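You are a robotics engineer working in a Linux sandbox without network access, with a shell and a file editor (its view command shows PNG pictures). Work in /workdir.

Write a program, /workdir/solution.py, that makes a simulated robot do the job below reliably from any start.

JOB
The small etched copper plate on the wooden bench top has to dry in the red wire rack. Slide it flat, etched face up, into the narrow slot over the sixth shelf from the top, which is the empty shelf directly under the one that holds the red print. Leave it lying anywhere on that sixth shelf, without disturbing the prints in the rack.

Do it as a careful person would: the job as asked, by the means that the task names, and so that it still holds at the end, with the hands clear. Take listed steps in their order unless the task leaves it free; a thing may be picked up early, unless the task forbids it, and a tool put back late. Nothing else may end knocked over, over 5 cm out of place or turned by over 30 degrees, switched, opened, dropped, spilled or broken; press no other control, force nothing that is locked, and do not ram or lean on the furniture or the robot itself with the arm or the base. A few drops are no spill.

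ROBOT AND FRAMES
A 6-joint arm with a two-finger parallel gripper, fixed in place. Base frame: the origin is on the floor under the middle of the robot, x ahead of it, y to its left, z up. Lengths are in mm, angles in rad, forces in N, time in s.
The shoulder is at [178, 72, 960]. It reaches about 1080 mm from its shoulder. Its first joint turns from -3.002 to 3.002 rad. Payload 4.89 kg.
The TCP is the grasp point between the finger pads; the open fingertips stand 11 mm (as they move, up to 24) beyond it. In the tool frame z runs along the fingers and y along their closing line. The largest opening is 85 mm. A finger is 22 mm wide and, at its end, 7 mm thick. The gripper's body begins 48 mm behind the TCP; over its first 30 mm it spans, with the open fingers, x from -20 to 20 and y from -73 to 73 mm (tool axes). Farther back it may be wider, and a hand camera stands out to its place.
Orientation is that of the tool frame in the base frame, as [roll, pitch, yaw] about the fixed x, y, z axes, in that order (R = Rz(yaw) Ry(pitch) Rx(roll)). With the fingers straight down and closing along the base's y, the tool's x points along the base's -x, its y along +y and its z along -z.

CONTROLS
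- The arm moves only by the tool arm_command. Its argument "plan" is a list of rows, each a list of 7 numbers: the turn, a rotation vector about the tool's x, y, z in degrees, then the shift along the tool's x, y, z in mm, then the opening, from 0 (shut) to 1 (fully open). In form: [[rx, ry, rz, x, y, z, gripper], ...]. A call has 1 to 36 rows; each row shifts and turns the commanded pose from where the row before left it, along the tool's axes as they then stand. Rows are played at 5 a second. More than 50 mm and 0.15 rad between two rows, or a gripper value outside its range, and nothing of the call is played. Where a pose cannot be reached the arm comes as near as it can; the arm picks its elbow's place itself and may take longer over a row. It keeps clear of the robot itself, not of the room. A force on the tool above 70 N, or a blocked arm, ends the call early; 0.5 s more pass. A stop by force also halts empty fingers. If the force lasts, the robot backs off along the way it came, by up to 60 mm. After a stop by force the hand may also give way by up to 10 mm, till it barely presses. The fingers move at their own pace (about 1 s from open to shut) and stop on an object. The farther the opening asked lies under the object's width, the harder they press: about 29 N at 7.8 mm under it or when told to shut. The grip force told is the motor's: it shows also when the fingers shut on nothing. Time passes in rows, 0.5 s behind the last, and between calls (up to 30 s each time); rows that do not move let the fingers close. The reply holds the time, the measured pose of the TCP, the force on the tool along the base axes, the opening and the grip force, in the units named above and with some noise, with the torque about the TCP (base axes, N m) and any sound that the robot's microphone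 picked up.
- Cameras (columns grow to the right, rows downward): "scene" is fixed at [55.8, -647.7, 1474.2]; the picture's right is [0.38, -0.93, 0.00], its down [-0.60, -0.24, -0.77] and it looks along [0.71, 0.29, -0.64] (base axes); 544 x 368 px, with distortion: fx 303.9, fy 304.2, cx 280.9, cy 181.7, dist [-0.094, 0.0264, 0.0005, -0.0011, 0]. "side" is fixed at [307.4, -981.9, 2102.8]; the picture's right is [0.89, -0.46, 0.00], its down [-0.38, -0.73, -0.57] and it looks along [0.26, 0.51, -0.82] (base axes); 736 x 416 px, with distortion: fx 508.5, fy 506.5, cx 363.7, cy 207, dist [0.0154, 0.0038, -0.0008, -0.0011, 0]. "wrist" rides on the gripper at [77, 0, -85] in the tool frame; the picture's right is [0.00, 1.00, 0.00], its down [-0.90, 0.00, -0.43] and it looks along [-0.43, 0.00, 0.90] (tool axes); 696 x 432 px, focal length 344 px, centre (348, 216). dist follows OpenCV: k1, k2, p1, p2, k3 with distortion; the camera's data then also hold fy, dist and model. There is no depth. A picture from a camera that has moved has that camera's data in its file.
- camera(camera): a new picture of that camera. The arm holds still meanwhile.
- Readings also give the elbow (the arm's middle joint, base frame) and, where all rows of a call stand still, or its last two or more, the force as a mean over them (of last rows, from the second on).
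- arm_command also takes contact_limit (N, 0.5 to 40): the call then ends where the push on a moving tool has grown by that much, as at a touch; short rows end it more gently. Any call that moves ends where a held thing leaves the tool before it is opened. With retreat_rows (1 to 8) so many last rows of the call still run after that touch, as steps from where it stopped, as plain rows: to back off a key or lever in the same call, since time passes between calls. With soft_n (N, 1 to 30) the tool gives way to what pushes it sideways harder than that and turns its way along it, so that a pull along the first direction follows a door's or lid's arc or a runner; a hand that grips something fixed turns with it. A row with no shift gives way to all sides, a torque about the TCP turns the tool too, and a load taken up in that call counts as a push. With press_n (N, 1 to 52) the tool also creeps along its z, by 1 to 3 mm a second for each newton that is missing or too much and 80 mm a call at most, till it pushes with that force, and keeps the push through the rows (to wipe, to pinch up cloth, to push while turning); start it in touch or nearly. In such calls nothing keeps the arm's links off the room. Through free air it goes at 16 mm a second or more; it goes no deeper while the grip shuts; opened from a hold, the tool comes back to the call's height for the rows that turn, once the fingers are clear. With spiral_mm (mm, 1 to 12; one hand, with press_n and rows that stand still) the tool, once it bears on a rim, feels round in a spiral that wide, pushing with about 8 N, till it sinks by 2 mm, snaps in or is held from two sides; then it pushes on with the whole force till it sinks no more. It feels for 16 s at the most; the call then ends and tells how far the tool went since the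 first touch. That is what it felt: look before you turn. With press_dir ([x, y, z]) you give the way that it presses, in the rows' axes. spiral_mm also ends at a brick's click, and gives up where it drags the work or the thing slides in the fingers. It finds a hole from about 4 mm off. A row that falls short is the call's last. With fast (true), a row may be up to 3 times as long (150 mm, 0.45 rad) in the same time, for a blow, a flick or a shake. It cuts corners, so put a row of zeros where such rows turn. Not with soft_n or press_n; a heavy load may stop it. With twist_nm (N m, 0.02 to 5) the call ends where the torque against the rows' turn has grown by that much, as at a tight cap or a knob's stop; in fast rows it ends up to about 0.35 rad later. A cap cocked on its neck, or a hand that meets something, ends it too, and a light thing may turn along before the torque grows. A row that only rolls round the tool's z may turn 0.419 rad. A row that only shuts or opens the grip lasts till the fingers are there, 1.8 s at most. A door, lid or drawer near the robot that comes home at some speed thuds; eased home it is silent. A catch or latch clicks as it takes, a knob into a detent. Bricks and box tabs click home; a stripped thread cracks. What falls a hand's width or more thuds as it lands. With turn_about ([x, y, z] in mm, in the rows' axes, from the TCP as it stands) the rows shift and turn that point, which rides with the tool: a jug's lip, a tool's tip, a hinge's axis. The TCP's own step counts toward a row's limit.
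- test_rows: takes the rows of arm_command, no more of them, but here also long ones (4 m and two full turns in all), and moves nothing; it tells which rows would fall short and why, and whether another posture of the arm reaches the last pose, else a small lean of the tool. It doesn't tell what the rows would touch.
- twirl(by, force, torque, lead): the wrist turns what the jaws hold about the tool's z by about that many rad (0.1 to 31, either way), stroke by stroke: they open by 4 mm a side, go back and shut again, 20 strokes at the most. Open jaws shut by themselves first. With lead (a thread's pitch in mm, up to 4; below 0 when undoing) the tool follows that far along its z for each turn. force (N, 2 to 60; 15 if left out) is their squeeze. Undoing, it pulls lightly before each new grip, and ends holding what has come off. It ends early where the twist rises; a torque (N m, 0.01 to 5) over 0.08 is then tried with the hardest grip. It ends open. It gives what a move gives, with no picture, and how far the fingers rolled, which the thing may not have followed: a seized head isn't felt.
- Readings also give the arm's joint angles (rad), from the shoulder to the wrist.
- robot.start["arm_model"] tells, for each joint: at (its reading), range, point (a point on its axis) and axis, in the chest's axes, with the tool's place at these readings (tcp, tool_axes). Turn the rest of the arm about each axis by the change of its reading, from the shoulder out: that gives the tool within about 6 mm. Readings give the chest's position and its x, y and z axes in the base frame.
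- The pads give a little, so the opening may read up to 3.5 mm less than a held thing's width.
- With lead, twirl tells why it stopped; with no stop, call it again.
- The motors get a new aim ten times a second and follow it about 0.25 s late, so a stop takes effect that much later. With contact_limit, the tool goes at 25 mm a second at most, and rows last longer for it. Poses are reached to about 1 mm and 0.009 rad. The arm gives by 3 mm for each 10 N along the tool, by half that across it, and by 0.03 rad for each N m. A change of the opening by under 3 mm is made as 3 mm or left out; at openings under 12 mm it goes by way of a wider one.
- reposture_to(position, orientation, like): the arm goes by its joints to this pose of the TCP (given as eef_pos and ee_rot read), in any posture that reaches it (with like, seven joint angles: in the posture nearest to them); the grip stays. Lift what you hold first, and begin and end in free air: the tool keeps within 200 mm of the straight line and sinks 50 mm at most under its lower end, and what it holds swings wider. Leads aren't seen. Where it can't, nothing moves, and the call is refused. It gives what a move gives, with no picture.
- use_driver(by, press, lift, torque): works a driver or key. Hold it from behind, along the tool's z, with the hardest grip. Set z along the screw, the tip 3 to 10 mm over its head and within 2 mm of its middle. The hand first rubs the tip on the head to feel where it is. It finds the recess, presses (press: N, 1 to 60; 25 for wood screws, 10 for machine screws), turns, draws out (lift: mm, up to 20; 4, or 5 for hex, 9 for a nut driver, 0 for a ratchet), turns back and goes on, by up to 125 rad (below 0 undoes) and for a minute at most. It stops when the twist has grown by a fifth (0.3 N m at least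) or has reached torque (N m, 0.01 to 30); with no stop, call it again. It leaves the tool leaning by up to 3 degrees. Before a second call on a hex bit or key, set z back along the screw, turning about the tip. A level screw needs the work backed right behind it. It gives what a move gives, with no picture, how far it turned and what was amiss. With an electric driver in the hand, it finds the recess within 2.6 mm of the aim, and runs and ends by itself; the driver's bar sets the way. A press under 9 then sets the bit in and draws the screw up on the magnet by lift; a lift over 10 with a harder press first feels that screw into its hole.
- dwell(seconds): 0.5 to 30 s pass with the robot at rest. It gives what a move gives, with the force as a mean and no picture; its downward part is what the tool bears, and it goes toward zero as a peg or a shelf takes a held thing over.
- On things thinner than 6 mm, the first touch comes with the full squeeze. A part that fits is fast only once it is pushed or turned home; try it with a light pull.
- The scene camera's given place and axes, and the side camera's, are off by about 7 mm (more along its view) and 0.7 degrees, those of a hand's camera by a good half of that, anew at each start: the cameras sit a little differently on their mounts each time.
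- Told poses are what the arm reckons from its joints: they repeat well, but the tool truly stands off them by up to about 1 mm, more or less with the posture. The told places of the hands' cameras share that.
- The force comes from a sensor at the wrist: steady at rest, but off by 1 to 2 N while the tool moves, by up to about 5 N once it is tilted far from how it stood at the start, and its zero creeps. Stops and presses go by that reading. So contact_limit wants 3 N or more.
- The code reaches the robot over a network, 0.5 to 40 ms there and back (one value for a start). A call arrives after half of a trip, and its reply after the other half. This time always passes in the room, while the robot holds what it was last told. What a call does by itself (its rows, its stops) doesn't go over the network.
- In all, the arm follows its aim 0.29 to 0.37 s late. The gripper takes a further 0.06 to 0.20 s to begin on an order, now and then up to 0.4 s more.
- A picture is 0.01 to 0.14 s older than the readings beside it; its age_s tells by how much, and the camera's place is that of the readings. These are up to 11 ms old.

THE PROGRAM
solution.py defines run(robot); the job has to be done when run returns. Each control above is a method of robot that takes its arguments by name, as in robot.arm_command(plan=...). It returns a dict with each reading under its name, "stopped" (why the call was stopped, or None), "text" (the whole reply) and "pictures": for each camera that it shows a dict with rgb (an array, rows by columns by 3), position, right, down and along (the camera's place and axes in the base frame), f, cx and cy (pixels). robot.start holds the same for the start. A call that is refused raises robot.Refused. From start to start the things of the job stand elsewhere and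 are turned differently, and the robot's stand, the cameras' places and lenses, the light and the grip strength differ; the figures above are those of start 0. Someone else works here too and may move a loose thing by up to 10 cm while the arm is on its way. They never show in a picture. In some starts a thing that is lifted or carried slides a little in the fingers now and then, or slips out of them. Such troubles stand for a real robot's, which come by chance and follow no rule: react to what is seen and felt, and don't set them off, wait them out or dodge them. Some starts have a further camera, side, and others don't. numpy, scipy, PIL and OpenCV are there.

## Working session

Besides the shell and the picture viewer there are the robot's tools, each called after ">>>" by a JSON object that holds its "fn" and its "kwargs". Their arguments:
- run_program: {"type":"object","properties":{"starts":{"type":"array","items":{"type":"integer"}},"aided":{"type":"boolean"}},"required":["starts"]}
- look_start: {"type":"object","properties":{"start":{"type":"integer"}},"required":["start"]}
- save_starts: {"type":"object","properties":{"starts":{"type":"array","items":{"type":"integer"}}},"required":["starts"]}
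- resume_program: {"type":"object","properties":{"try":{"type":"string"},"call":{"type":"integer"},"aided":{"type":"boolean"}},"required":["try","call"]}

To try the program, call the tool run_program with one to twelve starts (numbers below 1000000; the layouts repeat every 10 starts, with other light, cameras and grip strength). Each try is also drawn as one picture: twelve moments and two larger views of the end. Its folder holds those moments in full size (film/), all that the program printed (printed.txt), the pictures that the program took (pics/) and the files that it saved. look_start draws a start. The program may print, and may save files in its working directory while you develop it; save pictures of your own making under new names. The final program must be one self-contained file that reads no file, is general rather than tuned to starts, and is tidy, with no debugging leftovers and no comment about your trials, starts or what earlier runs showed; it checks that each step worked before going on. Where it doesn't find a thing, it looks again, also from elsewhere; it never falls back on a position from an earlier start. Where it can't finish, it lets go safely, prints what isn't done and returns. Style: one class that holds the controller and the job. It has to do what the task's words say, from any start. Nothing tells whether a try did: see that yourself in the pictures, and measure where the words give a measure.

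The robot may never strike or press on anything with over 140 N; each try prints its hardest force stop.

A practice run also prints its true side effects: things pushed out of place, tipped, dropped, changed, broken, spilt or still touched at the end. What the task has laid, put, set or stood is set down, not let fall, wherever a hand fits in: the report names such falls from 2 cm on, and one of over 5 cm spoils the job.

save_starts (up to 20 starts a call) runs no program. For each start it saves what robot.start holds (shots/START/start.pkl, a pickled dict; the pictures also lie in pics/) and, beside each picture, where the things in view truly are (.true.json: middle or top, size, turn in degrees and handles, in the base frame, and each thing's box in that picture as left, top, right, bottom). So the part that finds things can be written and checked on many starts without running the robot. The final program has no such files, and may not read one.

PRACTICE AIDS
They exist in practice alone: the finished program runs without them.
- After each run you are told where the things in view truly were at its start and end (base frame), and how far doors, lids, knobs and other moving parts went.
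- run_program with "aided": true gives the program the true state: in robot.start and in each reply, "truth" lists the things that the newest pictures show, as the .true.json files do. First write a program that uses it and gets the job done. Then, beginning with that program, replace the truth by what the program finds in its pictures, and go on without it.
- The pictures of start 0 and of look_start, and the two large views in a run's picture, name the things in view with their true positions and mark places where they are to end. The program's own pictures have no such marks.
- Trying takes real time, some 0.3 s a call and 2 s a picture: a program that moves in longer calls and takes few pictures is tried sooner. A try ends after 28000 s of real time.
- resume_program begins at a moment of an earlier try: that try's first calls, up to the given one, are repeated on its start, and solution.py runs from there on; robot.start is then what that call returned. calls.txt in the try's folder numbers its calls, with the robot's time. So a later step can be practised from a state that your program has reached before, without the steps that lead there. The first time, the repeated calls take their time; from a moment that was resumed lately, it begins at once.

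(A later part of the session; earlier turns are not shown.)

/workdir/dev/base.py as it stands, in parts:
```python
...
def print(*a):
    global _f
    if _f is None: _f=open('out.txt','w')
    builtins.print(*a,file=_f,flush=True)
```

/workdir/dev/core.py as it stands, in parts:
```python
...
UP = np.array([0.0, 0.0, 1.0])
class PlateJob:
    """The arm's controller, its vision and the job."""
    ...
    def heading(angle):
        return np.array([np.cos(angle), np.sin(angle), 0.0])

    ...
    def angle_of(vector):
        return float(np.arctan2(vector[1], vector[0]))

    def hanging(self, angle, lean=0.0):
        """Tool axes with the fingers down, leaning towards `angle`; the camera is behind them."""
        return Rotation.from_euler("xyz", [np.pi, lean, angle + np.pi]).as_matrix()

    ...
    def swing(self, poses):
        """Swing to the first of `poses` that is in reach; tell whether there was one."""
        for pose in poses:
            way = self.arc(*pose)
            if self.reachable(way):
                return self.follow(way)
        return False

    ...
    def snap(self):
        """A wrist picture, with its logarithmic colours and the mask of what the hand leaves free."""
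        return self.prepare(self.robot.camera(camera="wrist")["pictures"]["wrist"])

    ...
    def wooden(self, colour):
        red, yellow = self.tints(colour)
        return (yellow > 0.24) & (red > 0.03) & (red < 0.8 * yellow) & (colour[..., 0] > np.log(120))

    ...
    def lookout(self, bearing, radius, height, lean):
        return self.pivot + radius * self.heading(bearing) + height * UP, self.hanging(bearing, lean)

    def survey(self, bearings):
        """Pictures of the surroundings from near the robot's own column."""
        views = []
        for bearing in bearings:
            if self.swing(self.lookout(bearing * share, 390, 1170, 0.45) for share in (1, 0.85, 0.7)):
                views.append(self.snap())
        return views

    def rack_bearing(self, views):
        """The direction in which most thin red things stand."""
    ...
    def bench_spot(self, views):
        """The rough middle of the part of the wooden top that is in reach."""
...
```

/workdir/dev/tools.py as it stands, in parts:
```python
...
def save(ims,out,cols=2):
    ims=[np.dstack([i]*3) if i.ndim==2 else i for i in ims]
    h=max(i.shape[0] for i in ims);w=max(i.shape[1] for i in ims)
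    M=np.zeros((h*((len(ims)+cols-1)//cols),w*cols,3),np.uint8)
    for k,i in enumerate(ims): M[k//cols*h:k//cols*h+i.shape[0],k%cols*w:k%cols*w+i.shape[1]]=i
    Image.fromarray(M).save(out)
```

```bash
cd /workdir; for i in 3 4 5 6 7; do echo "#### e$i"; cat dev/e$i.py; done; cat runs/005_start5/out.txt | cut -c1-260 | tail -60
```

```text
#### e3
def run(robot):
    b=B(robot); k=Kin(robot.start)
    ex,ey=430,-400; rx,ry=670,20
    b.go([540,-560,1000],down(0),g=0)
    c,yaw=plate(b)
    b.go([c[0],c[1],915],down(0)); b.cmd([[0]*6+[0]]*2); b.pic()
    b.go([c[0],c[1],880],None,step=4,contact_limit=4,tag='touch'); zt=b.p[2]-24
    b.cmd([[0,0,0,0,0,0,b.g]]*4,press_n=12,tag='press'); b.pic()
    b.go([ex+16,-540,b.p[2]],None,step=8,press_n=12,tag='drag'); b.pic()
    b.go(b.p+[0,0,80],None,tag='up'); c,yaw=plate(b)
    b.go(b.p+[0,0,200],None,g=1,tag='up'); b.pic()
    h=np.radians(-25); R=side(h); u=R[:,2]
    tip=np.array([c[0],c[1],zt-1])-u*((c[0]-ex+11*abs(np.sin(h)))/np.cos(h))
    q=k.ik(tip-u*(24+90)+[0,0,230],R,[-1.6,.3,1.8,.8,-.4,1.57]); print(q)
    jmove(b,k,q); b.pic(); b.pic('scene'); b.pic('side')
    b.go(tip-u*(24+90)+[0,0,60],R,g=.3,tag='pre'); b.pic()
    b.go(tip-u*(24+90),R,g=.3,tag='pre'); b.pic(); b.pic('scene'); b.pic('side')
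    b.go(tip-u*(24+15),R,step=15,tag='near'); b.pic()
    b.go(tip-u*(24-10),R,step=2,contact_limit=4,tag='edge'); b.pic(); print('expected',tip-u*24)
    b.go(b.p-u*3,R,tag='back')
    b.last=robot.dwell(seconds=0.5); b.show('dwell')
    b.cmd([[0]*6+[0]]*2,tag='shut'); b.last=robot.dwell(seconds=0.5); b.show('dwell'); b.pic()
    b.go(b.p+[0,0,20],R,step=5,tag='lift'); b.last=robot.dwell(seconds=0.5); b.show('dwell');b.pic(); b.pic('scene'); b.pic('side')
    R2=side(0)
    b.go([440,-400,1000],R,step=20,tag='carry')
    b.go([480,-50,1010],R2,step=20,turn=.05,tag='carry'); b.last=robot.dwell(seconds=0.5); b.show('dwell');b.pic(); b.pic('scene'); b.pic('side')
    b.go([rx-24-15,-50,1005],R2,step=10,tag='insert'); b.pic(); b.pic('scene'); b.pic('side')
#### e4
def run(robot):
    b=B(robot); k=Kin(robot.start); b.g=0
    rx=670; R=side(0); u=R[:,2]
    b.go(b.p+[0,0,-35],R,step=3,contact_limit=3,tag='down'); b.last=robot.dwell(seconds=0.5); b.show('dwell'); plate(b)
    z=b.p[2]
    b.go(b.p+[0,0,1.5],R,tag='up'); b.last=robot.dwell(seconds=0.5); b.show('dwell')
    b.go(b.p+u*25,R,step=2,contact_limit=4,tag='bar'); plate(b)
    xb=b.p[0]+24
    b.go([b.p[0]-2,b.p[1],z],R,tag='back'); b.last=robot.dwell(seconds=0.5); b.show('dwell')
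    b.cmd([[0]*6+[.25]]*2,tag='open'); b.last=robot.dwell(seconds=0.5); b.show('dwell'); plate(b)
    b.go(b.p-u*85,R,step=15,tag='out'); c,yaw=plate(b)
    b.go(b.p+[0,0,45],side(0,.26),g=0,tag='look'); b.pic()
    b.go(b.p+[0,0,60],side(0,.5),g=0,tag='look'); b.pic()
    pitch=np.radians(18); S=side(0,pitch)
    def tcp(x,y,zz): return np.array([x,y,zz])-S@np.array([0,7,24.])
    b.go(tcp(xb-80,c[1],z-1.5+1),S,tag='pre'); b.pic()
    b.go(tcp(xb-20,c[1],z-1.5+1),S,step=4,contact_limit=8,tag='push'); plate(b)
    b.go(tcp(xb+5,c[1],z-1.5+1),S,step=4,contact_limit=8,tag='push'); plate(b)
    b.go(tcp(xb+30,c[1],z-1.5+1),S,step=4,contact_limit=8,tag='push'); plate(b); b.pic('side')
    b.go(b.p+[-60,0,8],S,step=10,tag='out'); plate(b)
    b.go(tcp(xb+12,c[1],z+10),S,step=10,tag='over bar')
    b.go(tcp(xb+4,c[1],z+10),S,step=10,tag='over bar')
    b.go(tcp(xb+4,c[1],z-8),S,step=2,contact_limit=3,tag='touch bar'); print('expected',tcp(xb+4,c[1],z-1.5))
    b.go(b.p+[0,0,12],S)
    b.go(tcp(xb+40,c[1],z+10),S,step=5,contact_limit=5,tag='over plate')
    b.go(tcp(xb+40,c[1],z-8),S,step=2,contact_limit=3,tag='touch plate'); plate(b)
    dn=(S.T@[0,0,-1]).tolist()
    b.cmd([[0]*7]*3,press_n=8,press_dir=dn,tag='press'); plate(b)
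    b.go(b.p+[15,0,0],None,step=3,press_n=8,press_dir=dn,tag='drag'); plate(b)
    b.go(b.p+[0,0,8],S); b.go(b.p+[-100,0,0],S,step=10); plate(b)
    b.go(b.p+[0,0,30],S,g=1); b.pic()
#### e5
def run(robot):
    b=B(robot); k=Kin(robot.start); b.g=0
    xb=665.6; z=980.3
    b.go(b.p+[0,0,30],side(0,.2),g=0,tag='look'); c,yaw=plate(b)
    for pitch,F in ((12,8),(8,8),(15,5),(12,10)):
        print('pitch',pitch)
        S=side(0,np.radians(pitch))
        def tcp(x,y,zz): return np.array([x,y,zz])-S@np.array([0,7,24.])
        b.go(tcp(xb+16,c[1],z+16),S,step=15,tag='over')
        b.go(tcp(xb+16,c[1],z-8),S,step=3,contact_limit=3,tag='touch plate'); print('   tip edge z',(b.p+S@[0,7,24])[2]); plate(b)
        dn=(S.T@[0,0,-1]).tolist()
        b.cmd([[0]*7]*2,press_n=F,press_dir=dn,tag='press')
        b.go(b.p+[20,0,0],None,step=3,press_n=F,press_dir=dn,tag='drag'); plate(b)
        b.go(b.p+[-1,0,8],S,tag='lift'); plate(b)
    b.go(b.p+[-100,0,0],S,step=10); plate(b)
#### e6
def survey_pose(b,bear,rad=340,z=1240,pitch=.35):
    e=np.array([np.cos(bear),np.sin(bear),0.])
    return np.array([60,0,z])+e*rad, frame(e*np.sin(pitch)-np.array([0,0,np.cos(pitch)]),-e)
def run(robot):
    b=B(robot); k=Kin(robot.start)
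    b0=np.arctan2(b.p[1],b.p[0]-60)
    bs=np.radians([-120,-60,0,60])
    if b0>np.radians(-30): bs=bs[::-1]
    b.go(*survey_pose(b,b0),g=0)
    for a in bs:
        way=[survey_pose(b,t) for t in np.linspace(b0,a,int(abs(a-b0)/.12)+2)[1:]]
        b.cmd(b.rows(way)); b0=a; b.pic(tag='survey')
#### e7
def survey_pose(b,bear,rad=340,z=1240,pitch=.35):
    e=np.array([np.cos(bear),np.sin(bear),0.])
    return np.array([60,0,z])+e*rad, frame(e*np.sin(pitch)-np.array([0,0,np.cos(pitch)]),-e)
def run(robot):
    b=B(robot); k=Kin(robot.start)
    b.show('start')
    b0=np.arctan2(b.p[1],b.p[0]-60)
    rows=b.rows([survey_pose(b,b0)],g=0)
    print(robot.test_rows(plan=rows))
    r=b.cmd(rows); print(r['text'])
    rows=b.rows([survey_pose(b,-2.1)],g=0)
    print(robot.test_rows(plan=rows))
    r=b.cmd(rows); print(r['text'])
    b.pic('scene'); b.pic('side')cat: runs/005_start5/out.txt: No such file or directory
```

View /workdir/start0/pics/000_scene.png

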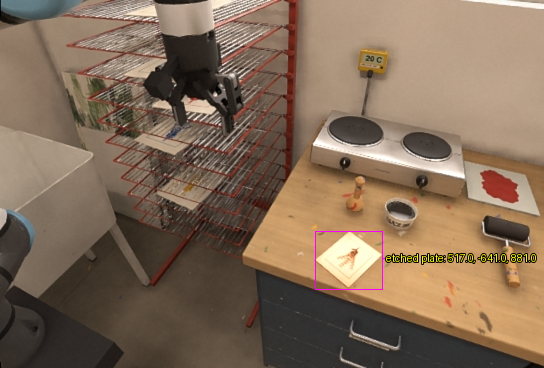

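View /workdir/start0/pics/000_side.png

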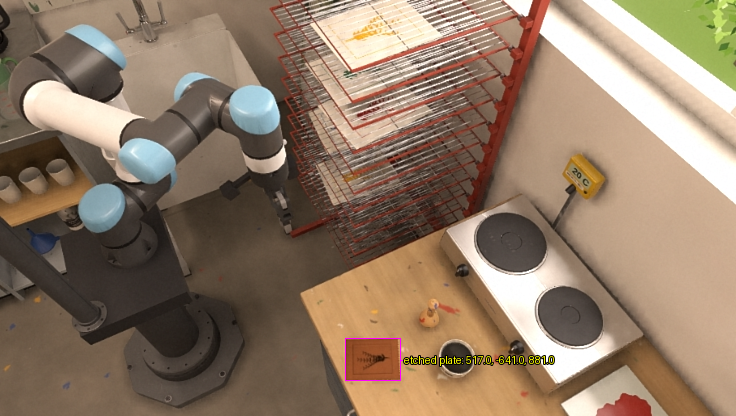

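```bash
cd /workdir; ls runs/005_start5; cut -c1-250 runs/005_start5/printed.txt | head -70; python3 -c "
import pickle
s=pickle.load(open('shots/0/start.pkl','rb'))
print(s.keys()); print(s['arm_model'])"; cat shots/0/pics/*wrist*.true.json | head -c 1500; ls shots/0/pics
```

```text
calls.txt
film
film.png
log.pkl
pics
printed.txt
solution.py
 t 2.7 p [540.0, -560.5, 1000.2] r [3.14, -0.001, -3.14] F [0.1, 0.6, -0.8] T [-0.13, 0.02, 0.0] w 0.0 23.2 q [-1.045, 0.6, 0.0, 1.143, 1.742, 1.571, -1.045]  
   truth [566.0, -555.0, 881.0] -118.0 0 [880.0, 883.0]
 t 3.8 p [565.9, -555.0, 915.0] r [3.14, -0.001, -3.14] F [0.1, 0.3, -0.1] T [-0.06, 0.0, 0.0] w 0.0 23.6 q [-1.011, 0.688, 0.0, 1.223, 1.909, 1.571, -1.012]  
 t 4.9 p [565.8, -555.0, 914.9] r [3.14, 0.0, -3.14] F [0.4, 0.3, -0.2] T [-0.06, 0.06, 0.0] w 0.0 23.7 q [-1.011, 0.688, 0.0, 1.225, 1.911, 1.571, -1.012]  
   truth [566.0, -555.0, 881.0] -118.0 0 [880.0, 883.0]
touch t 6.3 p [565.9, -555.0, 906.2] r [3.14, 0.0, -3.14] F [0.7, 0.4, 0.8] T [-0.09, 0.07, 0.02] w 0.0 18.9 q [-1.011, 0.695, 0.0, 1.236, 1.93, 1.571, -1.012] STOP stopped in row 5: the force on the tool changed by as much as was asked; the commande
press t 7.8 p [565.9, -555.0, 906.1] r [-3.139, 0.002, -3.14] F [-0.6, 2.6, 11.9] T [-0.04, 0.14, 0.01] w 0.0 19.0 q [-1.011, 0.695, 0.0, 1.237, 1.934, 1.571, -1.012]  
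   truth [566.0, -555.0, 881.0] -118.0 0 [880.0, 883.0]
drag t 11.6 p [448.6, -541.4, 906.0] r [-3.136, 0.005, -3.14] F [6.0, -1.3, 12.3] T [-0.03, 0.07, 0.01] w 0.0 19.0 q [-1.152, 0.504, 0.0, 1.557, 2.066, 1.569, -1.154]  
   truth [450.0, -541.0, 881.0] -118.0 0 [880.0, 883.0]
up t 12.7 p [446.2, -540.0, 980.3] r [-3.135, 0.005, -3.14] F [0.0, -0.1, -0.8] T [0.01, 0.01, -0.02] w 0.0 23.6 q [-1.154, 0.429, 0.0, 1.466, 1.902, 1.569, -1.155]  
   truth [450.0, -541.0, 881.0] -118.0 0 [880.0, 883.0]
up t 14.4 p [446.4, -541.0, 1179.5] r [-3.136, -0.004, -3.14] F [-0.6, -0.1, -0.8] T [0.0, -0.07, 0.01] w 85.1 0.0 q [-1.152, 0.4, 0.0, 0.993, 1.395, 1.576, -1.154]  
   truth [450.0, -541.0, 881.0] -118.0 0 [880.0, 883.0]
[-1.82  0.01  2.02  0.46 -0.19  1.57]
jmove t 18.3 p [321.8, -481.3, 1111.4] r [-1.572, 0.0, -2.007] F [3.0, -3.4, 2.7] T [0.22, 0.41, 0.28] w 85.1 0.0 q [-1.819, 0.014, 0.0, 2.012, 0.445, -0.188, 1.559]  
   truth [450.0, -541.0, 881.0] -118.0 0 [880.0, 883.0]
   truth [450.0, -541.0, 881.0] -118.0 0 [880.0, 883.0]
   truth [450.0, -541.0, 881.0] -118.0 0 [880.0, 883.0]
pre t 19.9 p [322.8, -481.0, 941.5] r [-1.567, -0.003, -2.002] F [3.1, -3.2, 2.9] T [0.22, 0.44, 0.27] w 26.1 0.0 q [-1.817, 0.319, 0.0, 2.218, 0.986, -0.187, 1.587]  
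   truth [450.0, -541.0, 881.0] -118.0 0 [880.0, 883.0]
pre t 20.9 p [322.2, -481.4, 880.8] r [-1.569, 0.005, -2.012] F [3.4, -3.4, 3.1] T [0.25, 0.45, 0.26] w 26.1 0.0 q [-1.817, 0.475, 0.0, 2.244, 1.155, -0.195, 1.583]  
   truth [450.0, -541.0, 881.0] -118.0 0 [880.0, 883.0]
   truth [450.0, -541.0, 881.0] -118.0 0 [880.0, 883.0]
   truth [450.0, -541.0, 881.0] -118.0 0 [880.0, 883.0]
near t 22.7 p [389.4, -513.6, 881.1] r [-1.571, -0.004, -2.011] F [2.3, -2.7, 2.6] T [0.21, 0.41, 0.23] w 26.1 0.0 q [-1.628, 0.534, 0.0, 2.11, 1.075, -0.38, 1.569]  
   truth [450.0, -541.0, 881.0] -118.0 0 [880.0, 883.0]
edge t 25.3 p [404.5, -519.3, 881.6] r [-1.573, -0.004, -2.009] F [2.5, -2.9, 2.6] T [0.19, 0.43, 0.19] w 26.1 0.0 q [-1.592, 0.548, 0.0, 2.08, 1.054, -0.417, 1.566] STOP stopped in row 11: the force on the tool changed by as much as was asked; the c
   truth [450.0, -541.0, 881.0] -118.0 0 [880.0, 883.0]
expected [ 403.6  -519.36  881.2 ]
back t 26.2 p [401.9, -518.2, 881.5] r [-1.572, 0.007, -2.0] F [3.1, -3.2, 2.0] T [0.17, 0.32, 0.26] w 26.1 0.0 q [-1.6, 0.546, 0.0, 2.08, 1.051, -0.4, 1.573]  
dwell t 27.2 p [401.9, -518.3, 881.5] r [-1.572, 0.007, -2.0] F [2.6, -3.6, 2.2] T [0.19, 0.36, 0.35] w 26.1 0.0 q [-1.6, 0.546, 0.0, 2.08, 1.052, -0.4, 1.573]  
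shut t 28.9 p [401.9, -518.2, 881.2] r [-1.574, 0.004, -2.0] F [2.9, -3.6, 2.1] T [0.12, 0.4, 0.33] w 3.3 24.9 q [-1.6, 0.548, 0.0, 2.079, 1.049, -0.4, 1.569]  
dwell t 29.9 p [401.9, -518.3, 881.2] r [-1.574, 0.004, -2.0] F [2.8, -3.3, 2.2] T [0.13, 0.42, 0.31] w 2.6 24.6 q [-1.6, 0.548, 0.0, 2.079, 1.049, -0.4, 1.567]  
   truth [450.0, -541.0, 882.0] -118.0 0 [880.0, 883.0]
lift t 31.4 p [401.6, -518.0, 900.9] r [-1.573, 0.002, -2.007] F [2.8, -3.3, -1.7] T [0.24, 0.45, 0.27] w 2.6 24.8 q [-1.599, 0.499, 0.0, 2.08, 1.004, -0.408, 1.567]  
dwell t 32.4 p [401.6, -518.0, 900.9] r [-1.573, 0.002, -2.007] F [2.3, -3.1, -2.0] T [0.22, 0.41, 0.27] w 2.6 24.0 q [-1.599, 0.499, 0.0, 2.08, 1.004, -0.408, 1.567]  
   truth [450.0, -541.0, 901.0] -119.0 1 [899.0, 903.0]
   truth [450.0, -541.0, 901.0] -119.0 1 [899.0, 903.0]
   truth [450.0, -541.0, 901.0] -119.0 1 [899.0, 903.0]
carry t 34.7 p [440.4, -400.2, 999.9] r [-1.571, 0.004, -2.007] F [3.0, -3.1, -0.9] T [0.27, 0.54, 0.25] w 2.6 24.6 q [-1.482, 0.094, 0.0, 2.285, 0.81, -0.525, 1.574]  
carry t 39.0 p [480.0, -50.1, 1008.2] r [-1.567, -0.01, -1.568] F [2.0, -4.2, -0.7] T [0.02, 0.63, 0.59] w 2.6 24.8 q [-1.087, -0.457, 0.0, 2.667, 0.646, -0.48, 1.567]  
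dwell t 40.0 p [480.1, -50.1, 1008.5] r [-1.567, -0.01, -1.568] F [2.1, -3.9, -0.4] T [0.02, 0.68, 0.56] w 2.6 24.5 q [-1.087, -0.457, 0.0, 2.667, 0.644, -0.48, 1.567]  
   truth [534.0, -50.0, 1009.0] -93.0 1 [1006.0, 1011.0]
   truth [534.0, -50.0, 1009.0] -93.0 1 [1006.0, 1011.0]
   truth [534.0, -50.0, 1009.0] -93.0 1 [1006.0, 1011.0]
insert t 43.9 p [630.4, -49.6, 1005.3] r [-1.575, 0.007, -1.576] F [1.9, -3.0, -1.2] T [0.02, 0.57, 0.42] w 2.6 25.0 q [-0.562, 0.065, 0.0, 2.295, 0.785, -1.014, 1.576]  
   truth [684.0, -51.0, 1005.0] -94.0 1 [1003.0, 1008.0]
   truth [684.0, -51.0, 1005.0] -94.0 1 [1003.0, 1008.0]
   truth [684.0, -51.0, 1005.0] -94.0 1 [1003.0, 1008.0]
dict_keys(['stopped', 'text', 'time', 'eef_pos', 'ee_rot', 'contact_force', 'wrist_torque', 'grip_width', 'finger_force', 'joint angles', 'elbow', 'chest position', 'chest axes', 'pictures', 'arm_model'])
{'at': [-1.02433, 0.03264, 0.0, 1.33169, 1.36415, 1.57027, -1.02503], 'range': [[-2.96706, 2.96706], [-1.65806, 1.95477], [0.0, 0.0], [0.03491, 2.86234], [-1.15192, 4.76475], [-2.96706, 2.96706], [-3.05433, 3.05433]], 'point': [[60.0, 0.0, 0.0], [177.9, 71.7, 0.0], [177.9, 71.7, 0.0], [73.2, -8.2, 424.8], [272.6, -336.0, 505.1], [381.1, -270.0, 505.1], [433.1, -355.4, 405.1]], 'axis': [[0.0, 0.0, 1.0], [0.8544, 0.5196, 0.0], [0.0, 0.0, 0.0], [0.8544, 0.5196, 0.0], [-0.8544, -0.5196, 0.0], [-0.5196, 0.8544, 0.0001], [0.0003, 0.0003, -1.0]], 'slides': [False, False, False, False, False, False, False], 'tcp': [433.1, -355.4, 263.1], 'tool_axes': [[-1.0, -0.0007, -0.0003], [-0.0007, 1.0, 0.0003], [0.0003, 0.0003, -1.0]]}
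{"time_s": 0.0, "things": [{"name": "etched plate", "centre": [517.0, -641.0, 881.0], "size": [100.0, 130.0, 3.0], "yaw": 64.0, "tilt": 0, "foot_top_z": [880.0, 883.0], "box": [86, 123, 183, 239]}]}000_scene.json
000_scene.png
000_scene.true.json
000_side.json
000_side.png
000_side.true.json
000_wrist.json
000_wrist.png
000_wrist.true.json
```

```bash
cd /workdir; python3 - <<'E'
import pickle,sys
sys.path.insert(0,'dev')
from tools import *
L=pickle.load(open('runs/003_start0/log.pkl','rb'))
for i,d in enumerate(L): print(i,d['cam'],d['tag'],np.round(d['position']),np.round(d['along'],2))
save([d['rgb'] for d in L if d['cam']=='wrist'][-6:],'pics/a1.png',2)
E
```

```text
0 wrist  [ 323. -450. 1285.] [ 0.43  0.   -0.9 ]
1 wrist  [ 493. -563. 1234.] [ 0.37 -0.21 -0.91]
2 wrist  [ 523. -598. 1235.] [ 0.43 -0.01 -0.9 ]
3 wrist  [ 448. -607. 1044.] [ 0.39 -0.18 -0.9 ]
4 scene  [  56. -648. 1474.] [ 0.71  0.29 -0.64]
5 wrist  [ 448. -608.  988.] [ 0.39 -0.19 -0.9 ]
6 scene  [  56. -648. 1474.] [ 0.71  0.29 -0.64]
7 wrist  [ 448. -528.  988.] [ 0.39 -0.19 -0.9 ]
8 wrist  [ 440. -561.  988.] [ 0.43 -0.   -0.9 ]
9 wrist  [ 400. -503.  987.] [ 0.43 -0.01 -0.9 ]
10 wrist  [ 400. -504. 1083.] [ 0.43  0.   -0.9 ]
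11 wrist  [ 341.   51. 1114.] [ 1.   -0.01  0.02]
12 side  [ 307. -982. 2103.] [ 0.26  0.51 -0.82]
13 scene  [  56. -648. 1474.] [ 0.71  0.29 -0.64]
14 wrist  [ 342.   50. 1265.] [ 1.   -0.01  0.02]
15 wrist  [ 442.   52. 1014.] [1.   0.   0.02]
```

```bash
cd /workdir; ls runs/008_start20/pics | head -20; cat runs/008_start20/pics/$(ls runs/008_start20/pics | grep json | sed -n 5p) | head -c 900; echo; cat runs/008_start20/calls.txt | cut -c1-200; nproc; free -g | head -2
```

```text
000_scene.json
000_scene.png
000_side.json
000_side.png
000_wrist.json
000_wrist.png
003_wrist.json
003_wrist.png
006_wrist.json
006_wrist.png
008_wrist.json
008_wrist.png
010_wrist.json
010_wrist.png
{"position": [301.1, -1.7, 1292.3], "right": [-0.0022, 1.0, 0.0046], "down": [0.707, -0.0016, 0.7072], "along": [0.7072, 0.0048, -0.707], "f": 343.5, "cx": 348.0, "cy": 216.0, "age_s": 0.018}
1 1.6 s arm_command
2 4.9 s arm_command
3 4.9 s camera
4 7.3 s arm_command
5 7.3 s camera
6 9.7 s arm_command
7 9.7 s camera
8 11.2 s arm_command
9 11.2 s camera
2
               total        used        free      shared  buff/cache   available
Mem:               3           0           3           0           0           3
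```

```bash
cd /workdir; python3 - <<'E'
s=open('dev/core.py').read()
s=s.replace('''        return (yellow > 0.24) & (red > 0.03) & (red < 0.8 * yellow) & (colour[..., 0] > np.log(120))''','''        pale = np.clip((colour[..., 0] - np.log(235)) / np.log(260 / 235), 0, 1)
        return ((yellow > 0.24 - 0.14 * pale) & (red > 0.03 - 0.05 * pale) & (red < 0.8 * yellow)
                & (colour[..., 0] > np.log(120)))''')
open('dev/core.py','w').write(s)
E
cat > dev/d1.py <<'E'

import pickle
def run(robot):
    j=PlateJob(robot); log={}; f=open('out.txt','w')
    def P(*a): print(*a,file=f,flush=True)
    def keep(name,v):
        log.setdefault(name,[]).append({k:v[k] for k in ('rgb','position','right','down','along','f','cx','cy')})
        P(name,j.reply['time'],j.reply['eef_pos'],j.reply['joint angles'],j.reply['stopped'])
    b0=j.angle_of(j.tcp-j.pivot)
    views=j.survey([-0.9,0,0.9] if b0<0 else [0.9,0,-0.9])
    for v in views: keep('survey',v)
    rb=j.rack_bearing(views); spot=j.bench_spot(views); P(rb,spot)
    for z,lean in ((1150,1.13),(1250,1.13),(1330,1.33)):
        if j.swing(j.lookout(rb,r,z,lean) for r in (400,450,500)): keep('rack',j.snap())
        else: P('rack view failed',z,j.reply['text'][:300])
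    j.swing([j.lookout(rb,390,1170,.45)])
    bb=j.angle_of(spot-j.pivot)
    def aim(target,b,h,tilt):
        R=j.hanging(b,tilt-0.2); cam=target-h*np.tan(tilt)*j.heading(b)+h*UP
        return cam-R@j.CAMERA,R
    left=j.heading(bb+np.pi/2)
    for off,h,tilt in ((80,400,.45),(0,330,.6),(-70,400,.4),(20,380,.15)):
        if j.swing(aim(spot+off*left,bb,h,tilt+k) for k in (0,.1,.2,.3,.4)): keep('bench',j.snap())
        else: P('bench view failed',off,j.reply['text'][:300])
    log['rb']=rb; log['spot']=spot
    pickle.dump(log,open('log.pkl','wb'))
E
cat dev/core.py dev/d1.py > solution.py
```

```text
(no output)
```

>>> {"fn": "run_program", "kwargs": {"starts": [30,31,32,33,34,35,36,37,38,39]}}

```text
start 30: the program ran to its end; ended at 23 s after 32 calls; force stops 0; side effects: none; picture: runs/010_start30/film.png
truly, at the start (base frame, mm): etched plate middle [517.0, -641.0, 881.0], turned 64.0 degrees; mounted print middle [830.0, -46.0, 1320.0], turned -88.0 degrees; mounted print middle [830.0, 22.0, 1150.0], turned -87.0 degrees; mounted print middle [830.0, -56.0, 1065.0], turned -83.0 degrees
truly, at the end (base frame, mm): etched plate middle [517.0, -641.0, 881.0], turned 64.0 degrees; ink dauber middle [690.0, -618.0, 934.0], turned -90.0 degrees; left hot plate heat dial middle [824.0, -555.0, 923.0], turned to 210.0 degrees (shut 210.0, open 0.0); black ink pot middle [690.0, -738.0, 900.0], turned -90.0 degrees; right hot plate heat dial middle [824.0, -785.0, 923.0], turned to 210.0 degrees (shut 210.0, open 0.0); hot plate middle [965.0, -670.0, 922.0], turned -90.0 degrees
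truly, parts that move: drying rack fourth leaf turns from 0 (shut) to 40 (open) degrees: -0 at the start, -0 to -0 on the way, -0 at the end; drying rack third leaf turns from 0 (shut) to 40 (open) degrees: -0 at the start, -0 to -0 on the way, -0 at the end; drying rack fifth leaf turns from 0 (shut) to 40 (open) degrees: -0 at the start, -0 to -0 on the way, -0 at the end; drying rack second leaf turns from 0 (shut) to 40 (open) degrees: -0 at the start, -0 to -0 on the way, -0 at the end; drying rack first leaf turns from 0 (shut) to 40 (open) degrees: -0 at the start, -0 to -0 on the way, -0 at the end; left hot plate heat dial turns from 210 (shut) to 0 (open) degrees: 210 at the start, 210 to 210 on the way, 210 at the end; right hot plate heat dial turns from 210 (shut) to 0 (open) degrees: 210 at the start, 210 to 210 on the way, 210 at the end

start 31: the program ran to its end; ended at 22 s after 32 calls; force stops 0; side effects: none; picture: runs/010_start31/film.png
truly, at the start (base frame, mm): etched plate middle [609.0, -605.0, 881.0], turned 96.0 degrees; drying rack sixth leaf top top [870.0, 70.0, 979.0], turned -90.0 degrees; mounted print middle [830.0, 72.0, 1150.0], turned -87.0 degrees; mounted print middle [830.0, 4.0, 1320.0], turned -88.0 degrees; mounted print middle [830.0, -6.0, 1065.0], turned -83.0 degrees; drying rack third leaf middle [878.0, 70.0, 1230.0], turned to -0.0 degrees (shut 0.0, open 40.0); drying rack fourth leaf middle [878.0, 70.0, 1145.0], turned to -0.0 degrees (shut 0.0, open 40.0); drying rack second leaf middle [878.0, 70.0, 1315.0], turned to -0.0 degrees (shut 0.0, open 40.0)
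truly, at the end (base frame, mm): etched plate middle [609.0, -605.0, 881.0], turned 96.0 degrees; drying rack sixth leaf top top [870.0, 70.0, 979.0], turned -90.0 degrees; ink dauber middle [722.0, -620.0, 934.0], turned -90.0 degrees; left hot plate heat dial middle [824.0, -505.0, 923.0], turned to 210.0 degrees (shut 210.0, open 0.0); black ink pot middle [722.0, -740.0, 900.0], turned -90.0 degrees; right hot plate heat dial middle [824.0, -735.0, 923.0], turned to 210.0 degrees (shut 210.0, open 0.0); hot plate middle [965.0, -620.0, 922.0], turned -90.0 degrees
truly, parts that move: drying rack third leaf turns from 0 (shut) to 40 (open) degrees: -0 at the start, -0 to -0 on the way, -0 at the end; drying rack fourth leaf turns from 0 (shut) to 40 (open) degrees: -0 at the start, -0 to -0 on the way, -0 at the end; drying rack second leaf turns from 0 (shut) to 40 (open) degrees: -0 at the start, -0 to -0 on the way, -0 at the end; drying rack fifth leaf turns from 0 (shut) to 40 (open) degrees: -0 at the start, -0 to -0 on the way, -0 at the end; drying rack first leaf turns from 0 (shut) to 40 (open) degrees: -0 at the start, -0 to -0 on the way, -0 at the end; left hot plate heat dial turns from 210 (shut) to 0 (open) degrees: 210 at the start, 210 to 210 on the way, 210 at the end; right hot plate heat dial turns from 210 (shut) to 0 (open) degrees: 210 at the start, 210 to 210 on the way, 210 at the end

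start 32: the program ran to its end; ended at 25 s after 33 calls; force stops 0; side effects: none; picture: runs/010_start32/film.png
truly, at the start (base frame, mm): etched plate middle [172.0, -854.0, 881.0], turned -46.0 degrees
truly, at the end (base frame, mm): etched plate middle [172.0, -854.0, 881.0], turned -46.0 degrees; left hot plate heat dial middle [260.0, -975.0, 923.0], turned to 210.0 degrees (shut 210.0, open 0.0); ink dauber middle [35.0, -1011.0, 934.0], turned -135.0 degrees; right hot plate heat dial middle [98.0, -1137.0, 923.0], turned to 210.0 degrees (shut 210.0, open 0.0)
truly, parts that move: left hot plate heat dial turns from 210 (shut) to 0 (open) degrees: 210 at the start, 210 to 210 on the way, 210 at the end; right hot plate heat dial turns from 210 (shut) to 0 (open) degrees: 210 at the start, 210 to 210 on the way, 210 at the end

start 33: the program ran to its end; ended at 23 s after 32 calls; force stops 0; side effects: none; picture: runs/010_start33/film.png
truly, at the start (base frame, mm): etched plate middle [789.0, -148.0, 881.0], turned -173.0 degrees; drying rack sixth leaf top top [566.0, 594.0, 979.0], turned -45.0 degrees
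truly, at the end (base frame, mm): etched plate middle [789.0, -148.0, 881.0], turned -173.0 degrees; drying rack sixth leaf top top [566.0, 594.0, 979.0], turned -45.0 degrees; ink dauber middle [949.0, -44.0, 934.0], turned -45.0 degrees; left hot plate heat dial middle [939.0, 154.0, 923.0], turned to 210.0 degrees (shut 210.0, open 0.0); black ink pot middle [1034.0, -129.0, 900.0], turned -45.0 degrees; right hot plate heat dial middle [1102.0, -8.0, 923.0], turned to 210.0 degrees (shut 210.0, open 0.0); hot plate middle [1120.0, 173.0, 922.0], turned -45.0 degrees
truly, parts that move: drying rack fourth leaf turns from 0 (shut) to 40 (open) degrees: -0 at the start, -0 to -0 on the way, -0 at the end; drying rack third leaf turns from 0 (shut) to 40 (open) degrees: -0 at the start, -0 to -0 on the way, -0 at the end; drying rack fifth leaf turns from 0 (shut) to 40 (open) degrees: -0 at the start, -0 to -0 on the way, -0 at the end; drying rack second leaf turns from 0 (shut) to 40 (open) degrees: -0 at the start, -0 to -0 on the way, -0 at the end; drying rack sixth leaf turns from 0 (shut) to 40 (open) degrees: -0 at the start, -0 to -0 on the way, -0 at the end; drying rack first leaf turns from 0 (shut) to 40 (open) degrees: -0 at the start, -0 to -0 on the way, -0 at the end; left hot plate heat dial turns from 210 (shut) to 0 (open) degrees: 210 at the start, 210 to 210 on the way, 210 at the end; right hot plate heat dial turns from 210 (shut) to 0 (open) degrees: 210 at the start, 210 to 210 on the way, 210 at the end

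start 34: the program ran to its end; ended at 22 s after 32 calls; force stops 0; side effects: none; picture: runs/010_start34/film.png
truly, at the start (base frame, mm): etched plate middle [524.0, -688.0, 881.0], turned -173.0 degrees; mounted print middle [830.0, 72.0, 1150.0], turned -87.0 degrees; mounted print middle [830.0, -6.0, 1065.0], turned -83.0 degrees; mounted print middle [830.0, 4.0, 1320.0], turned -88.0 degrees; drying rack fourth leaf middle [878.0, 70.0, 1145.0], turned to -0.0 degrees (shut 0.0, open 40.0); drying rack third leaf middle [878.0, 70.0, 1230.0], turned to -0.0 degrees (shut 0.0, open 40.0); drying rack fifth leaf middle [878.0, 70.0, 1060.0], turned to -0.0 degrees (shut 0.0, open 40.0); drying rack second leaf middle [878.0, 70.0, 1315.0], turned to -0.0 degrees (shut 0.0, open 40.0); drying rack sixth leaf middle [878.0, 70.0, 975.0], turned to -0.0 degrees (shut 0.0, open 40.0); mounted print middle [830.0, 121.0, 895.0], turned -96.0 degrees; drying rack first leaf middle [878.0, 70.0, 1400.0], turned to -0.0 degrees (shut 0.0, open 40.0)
truly, at the end (base frame, mm): etched plate middle [524.0, -688.0, 881.0], turned -173.0 degrees; ink dauber middle [645.0, -620.0, 934.0], turned -90.0 degrees; left hot plate heat dial middle [824.0, -505.0, 923.0], turned to 210.0 degrees (shut 210.0, open 0.0); black ink pot middle [645.0, -740.0, 900.0], turned -90.0 degrees; right hot plate heat dial middle [824.0, -735.0, 923.0], turned to 210.0 degrees (shut 210.0, open 0.0); hot plate middle [965.0, -620.0, 922.0], turned -90.0 degrees
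truly, parts that move: drying rack fourth leaf turns from 0 (shut) to 40 (open) degrees: -0 at the start, -0 to -0 on the way, -0 at the end; drying rack third leaf turns from 0 (shut) to 40 (open) degrees: -0 at the start, -0 to -0 on the way, -0 at the end; drying rack fifth leaf turns from 0 (shut) to 40 (open) degrees: -0 at the start, -0 to -0 on the way, -0 at the end; drying rack second leaf turns from 0 (shut) to 40 (open) degrees: -0 at the start, -0 to -0 on the way, -0 at the end; drying rack sixth leaf turns from 0 (shut) to 40 (open) degrees: -0 at the start, -0 to -0 on the way, -0 at the end; drying rack first leaf turns from 0 (shut) to 40 (open) degrees: -0 at the start, -0 to -0 on the way, -0 at the end; left hot plate heat dial turns from 210 (shut) to 0 (open) degrees: 210 at the start, 210 to 210 on the way, 210 at the end; right hot plate heat dial turns from 210 (shut) to 0 (open) degrees: 210 at the start, 210 to 210 on the way, 210 at the end

start 35: the program ran to its end; ended at 22 s after 32 calls; force stops 0; side effects: none; picture: runs/010_start35/film.png
truly, at the start (base frame, mm): etched plate middle [566.0, -555.0, 881.0], turned -118.0 degrees; drying rack sixth leaf top top [870.0, 20.0, 979.0], turned -90.0 degrees
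truly, at the end (base frame, mm): etched plate middle [566.0, -555.0, 881.0], turned -118.0 degrees; drying rack sixth leaf top top [870.0, 20.0, 979.0], turned -90.0 degrees; ink dauber middle [600.0, -670.0, 934.0], turned -90.0 degrees; left hot plate heat dial middle [824.0, -555.0, 923.0], turned to 210.0 degrees (shut 210.0, open 0.0); black ink pot middle [600.0, -790.0, 900.0], turned -90.0 degrees; right hot plate heat dial middle [824.0, -785.0, 923.0], turned to 210.0 degrees (shut 210.0, open 0.0); hot plate middle [965.0, -670.0, 922.0], turned -90.0 degrees
truly, parts that move: drying rack fourth leaf turns from 0 (shut) to 40 (open) degrees: -0 at the start, -0 to -0 on the way, -0 at the end; drying rack third leaf turns from 0 (shut) to 40 (open) degrees: -0 at the start, -0 to -0 on the way, -0 at the end; drying rack fifth leaf turns from 0 (shut) to 40 (open) degrees: -0 at the start, -0 to -0 on the way, -0 at the end; drying rack second leaf turns from 0 (shut) to 40 (open) degrees: -0 at the start, -0 to -0 on the way, -0 at the end; drying rack first leaf turns from 0 (shut) to 40 (open) degrees: -0 at the start, -0 to -0 on the way, -0 at the end; left hot plate heat dial turns from 210 (shut) to 0 (open) degrees: 210 at the start, 210 to 210 on the way, 210 at the end; right hot plate heat dial turns from 210 (shut) to 0 (open) degrees: 210 at the start, 210 to 210 on the way, 210 at the end

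start 36: the program ran to its end; ended at 24 s after 33 calls; force stops 0; side effects: none; picture: runs/010_start36/film.png
truly, at the start (base frame, mm): etched plate middle [49.0, -747.0, 881.0], turned -103.0 degrees; mounted print middle [618.0, -556.0, 1065.0], turned -128.0 degrees; mounted print middle [625.0, -549.0, 1320.0], turned -133.0 degrees; mounted print middle [673.0, -501.0, 1150.0], turned -132.0 degrees; drying rack third leaf middle [706.0, -536.0, 1230.0], turned to -0.0 degrees (shut 0.0, open 40.0); drying rack fourth leaf middle [706.0, -536.0, 1145.0], turned to -0.0 degrees (shut 0.0, open 40.0); drying rack second leaf middle [706.0, -536.0, 1315.0], turned to -0.0 degrees (shut 0.0, open 40.0); drying rack fifth leaf middle [706.0, -536.0, 1060.0], turned to -0.0 degrees (shut 0.0, open 40.0); drying rack first leaf middle [706.0, -536.0, 1400.0], turned to -0.0 degrees (shut 0.0, open 40.0); drying rack sixth leaf middle [706.0, -536.0, 975.0], turned to -0.0 degrees (shut 0.0, open 40.0)
truly, at the end (base frame, mm): etched plate middle [49.0, -747.0, 881.0], turned -103.0 degrees; left hot plate heat dial middle [260.0, -904.0, 923.0], turned to 210.0 degrees (shut 210.0, open 0.0); ink dauber middle [25.0, -950.0, 934.0], turned -135.0 degrees; right hot plate heat dial middle [98.0, -1067.0, 923.0], turned to 210.0 degrees (shut 210.0, open 0.0); hot plate middle [279.0, -1085.0, 922.0], turned -135.0 degrees
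truly, parts that move: drying rack third leaf turns from 0 (shut) to 40 (open) degrees: -0 at the start, -0 to -0 on the way, -0 at the end; drying rack fourth leaf turns from 0 (shut) to 40 (open) degrees: -0 at the start, -0 to -0 on the way, -0 at the end; drying rack second leaf turns from 0 (shut) to 40 (open) degrees: -0 at the start, -0 to -0 on the way, -0 at the end; drying rack fifth leaf turns from 0 (shut) to 40 (open) degrees: -0 at the start, -0 to -0 on the way, -0 at the end; drying rack first leaf turns from 0 (shut) to 40 (open) degrees: -0 at the start, -0 to -0 on the way, -0 at the end; drying rack sixth leaf turns from 0 (shut) to 40 (open) degrees: -0 at the start, -0 to -0 on the way, -0 at the end; left hot plate heat dial turns from 210 (shut) to 0 (open) degrees: 210 at the start, 210 to 210 on the way, 210 at the end; right hot plate heat dial turns from 210 (shut) to 0 (open) degrees: 210 at the start, 210 to 210 on the way, 210 at the end

start 37: the program ran to its end; ended at 22 s after 32 calls; force stops 0; side effects: none; picture: runs/010_start37/film.png
truly, at the start (base frame, mm): etched plate middle [708.0, -597.0, 881.0], turned 179.0 degrees; drying rack sixth leaf top top [870.0, 70.0, 979.0], turned -90.0 degrees
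truly, at the end (base frame, mm): etched plate middle [708.0, -597.0, 881.0], turned 179.0 degrees; drying rack sixth leaf top top [870.0, 70.0, 979.0], turned -90.0 degrees; ink dauber middle [571.0, -620.0, 934.0], turned -90.0 degrees; left hot plate heat dial middle [824.0, -505.0, 923.0], turned to 210.0 degrees (shut 210.0, open 0.0); black ink pot middle [571.0, -740.0, 900.0], turned -90.0 degrees; right hot plate heat dial middle [824.0, -735.0, 923.0], turned to 210.0 degrees (shut 210.0, open 0.0); hot plate middle [965.0, -620.0, 922.0], turned -90.0 degrees
truly, parts that move: drying rack fourth leaf turns from 0 (shut) to 40 (open) degrees: -0 at the start, -0 to -0 on the way, -0 at the end; drying rack third leaf turns from 0 (shut) to 40 (open) degrees: -0 at the start, -0 to -0 on the way, -0 at the end; drying rack fifth leaf turns from 0 (shut) to 40 (open) degrees: -0 at the start, -0 to -0 on the way, -0 at the end; drying rack second leaf turns from 0 (shut) to 40 (open) degrees: -0 at the start, -0 to -0 on the way, -0 at the end; drying rack first leaf turns from 0 (shut) to 40 (open) degrees: -0 at the start, -0 to -0 on the way, -0 at the end; left hot plate heat dial turns from 210 (shut) to 0 (open) degrees: 210 at the start, 210 to 210 on the way, 210 at the end; right hot plate heat dial turns from 210 (shut) to 0 (open) degrees: 210 at the start, 210 to 210 on the way, 210 at the end

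start 38: the program ran to its end; ended at 25 s after 33 calls; force stops 0; side effects: none; picture: runs/010_start38/film.png
truly, at the start (base frame, mm): etched plate middle [10.0, -847.0, 881.0], turned -133.0 degrees
truly, at the end (base frame, mm): etched plate middle [10.0, -847.0, 881.0], turned -133.0 degrees; left hot plate heat dial middle [260.0, -975.0, 923.0], turned to 210.0 degrees (shut 210.0, open 0.0); ink dauber middle [43.0, -1003.0, 934.0], turned -135.0 degrees; right hot plate heat dial middle [98.0, -1137.0, 923.0], turned to 210.0 degrees (shut 210.0, open 0.0); hot plate middle [279.0, -1156.0, 922.0], turned -135.0 degrees; black ink pot middle [-42.0, -1088.0, 900.0], turned -135.0 degrees
truly, parts that move: left hot plate heat dial turns from 210 (shut) to 0 (open) degrees: 210 at the start, 210 to 210 on the way, 210 at the end; right hot plate heat dial turns from 210 (shut) to 0 (open) degrees: 210 at the start, 210 to 210 on the way, 210 at the end

start 39: the program ran to its end; ended at 21 s after 30 calls; force stops 4, the hardest at 78 N; side effects: rack leaf3 is still touched; picture: runs/010_start39/film.png
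truly, at the start (base frame, mm): etched plate middle [622.0, -414.0, 881.0], turned -168.0 degrees; mounted print middle [830.0, 72.0, 1150.0], turned -87.0 degrees; mounted print middle [830.0, 4.0, 1320.0], turned -88.0 degrees; mounted print middle [830.0, -6.0, 1065.0], turned -83.0 degrees; drying rack third leaf middle [878.0, 70.0, 1230.0], turned to -0.0 degrees (shut 0.0, open 40.0); drying rack fourth leaf middle [878.0, 70.0, 1145.0], turned to -0.0 degrees (shut 0.0, open 40.0); drying rack second leaf middle [878.0, 70.0, 1315.0], turned to -0.0 degrees (shut 0.0, open 40.0); drying rack fifth leaf middle [878.0, 70.0, 1060.0], turned to -0.0 degrees (shut 0.0, open 40.0); drying rack first leaf middle [878.0, 70.0, 1400.0], turned to -0.0 degrees (shut 0.0, open 40.0)
truly, at the end (base frame, mm): etched plate middle [622.0, -414.0, 881.0], turned -168.0 degrees; mounted print middle [830.0, -6.0, 1065.0], turned -83.0 degrees; mounted print middle [830.0, 4.0, 1320.0], turned -88.0 degrees; mounted print middle [830.0, 72.0, 1150.0], turned -87.0 degrees; drying rack fourth leaf middle [878.0, 70.0, 1145.0], turned to -0.0 degrees (shut 0.0, open 40.0); drying rack third leaf middle [878.0, 70.0, 1230.0], turned to -0.0 degrees (shut 0.0, open 40.0); drying rack fifth leaf middle [878.0, 70.0, 1060.0], turned to -0.0 degrees (shut 0.0, open 40.0); drying rack second leaf middle [878.0, 70.0, 1315.0], turned to -0.0 degrees (shut 0.0, open 40.0); drying rack sixth leaf middle [878.0, 70.0, 975.0], turned to -0.0 degrees (shut 0.0, open 40.0); drying rack first leaf middle [878.0, 70.0, 1400.0], turned to -0.0 degrees (shut 0.0, open 40.0); left hot plate heat dial middle [824.0, -505.0, 923.0], turned to 210.0 degrees (shut 210.0, open 0.0); drying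 rack seventh leaf middle [878.0, 70.0, 890.0], turned to -0.0 degrees (shut 0.0, open 40.0)
truly, parts that move: drying rack third leaf turns from 0 (shut) to 40 (open) degrees: -0 at the start, -0 to -0 on the way, -0 at the end; drying rack fourth leaf turns from 0 (shut) to 40 (open) degrees: -0 at the start, -0 to -0 on the way, -0 at the end; drying rack second leaf turns from 0 (shut) to 40 (open) degrees: -0 at the start, -0 to -0 on the way, -0 at the end; drying rack fifth leaf turns from 0 (shut) to 40 (open) degrees: -0 at the start, -0 to -0 on the way, -0 at the end; drying rack first leaf turns from 0 (shut) to 40 (open) degrees: -0 at the start, -0 to -0 on the way, -0 at the end; drying rack sixth leaf turns from 0 (shut) to 40 (open) degrees: -0 at the start, -0 to -0 on the way, -0 at the end; drying rack seventh leaf turns from 0 (shut) to 40 (open) degrees: -0 at the start, -0 to -0 on the way, -0 at the end; left hot plate heat dial turns from 210 (shut) to 0 (open) degrees: 210 at the start, 210 to 210 on the way, 210 at the end
```

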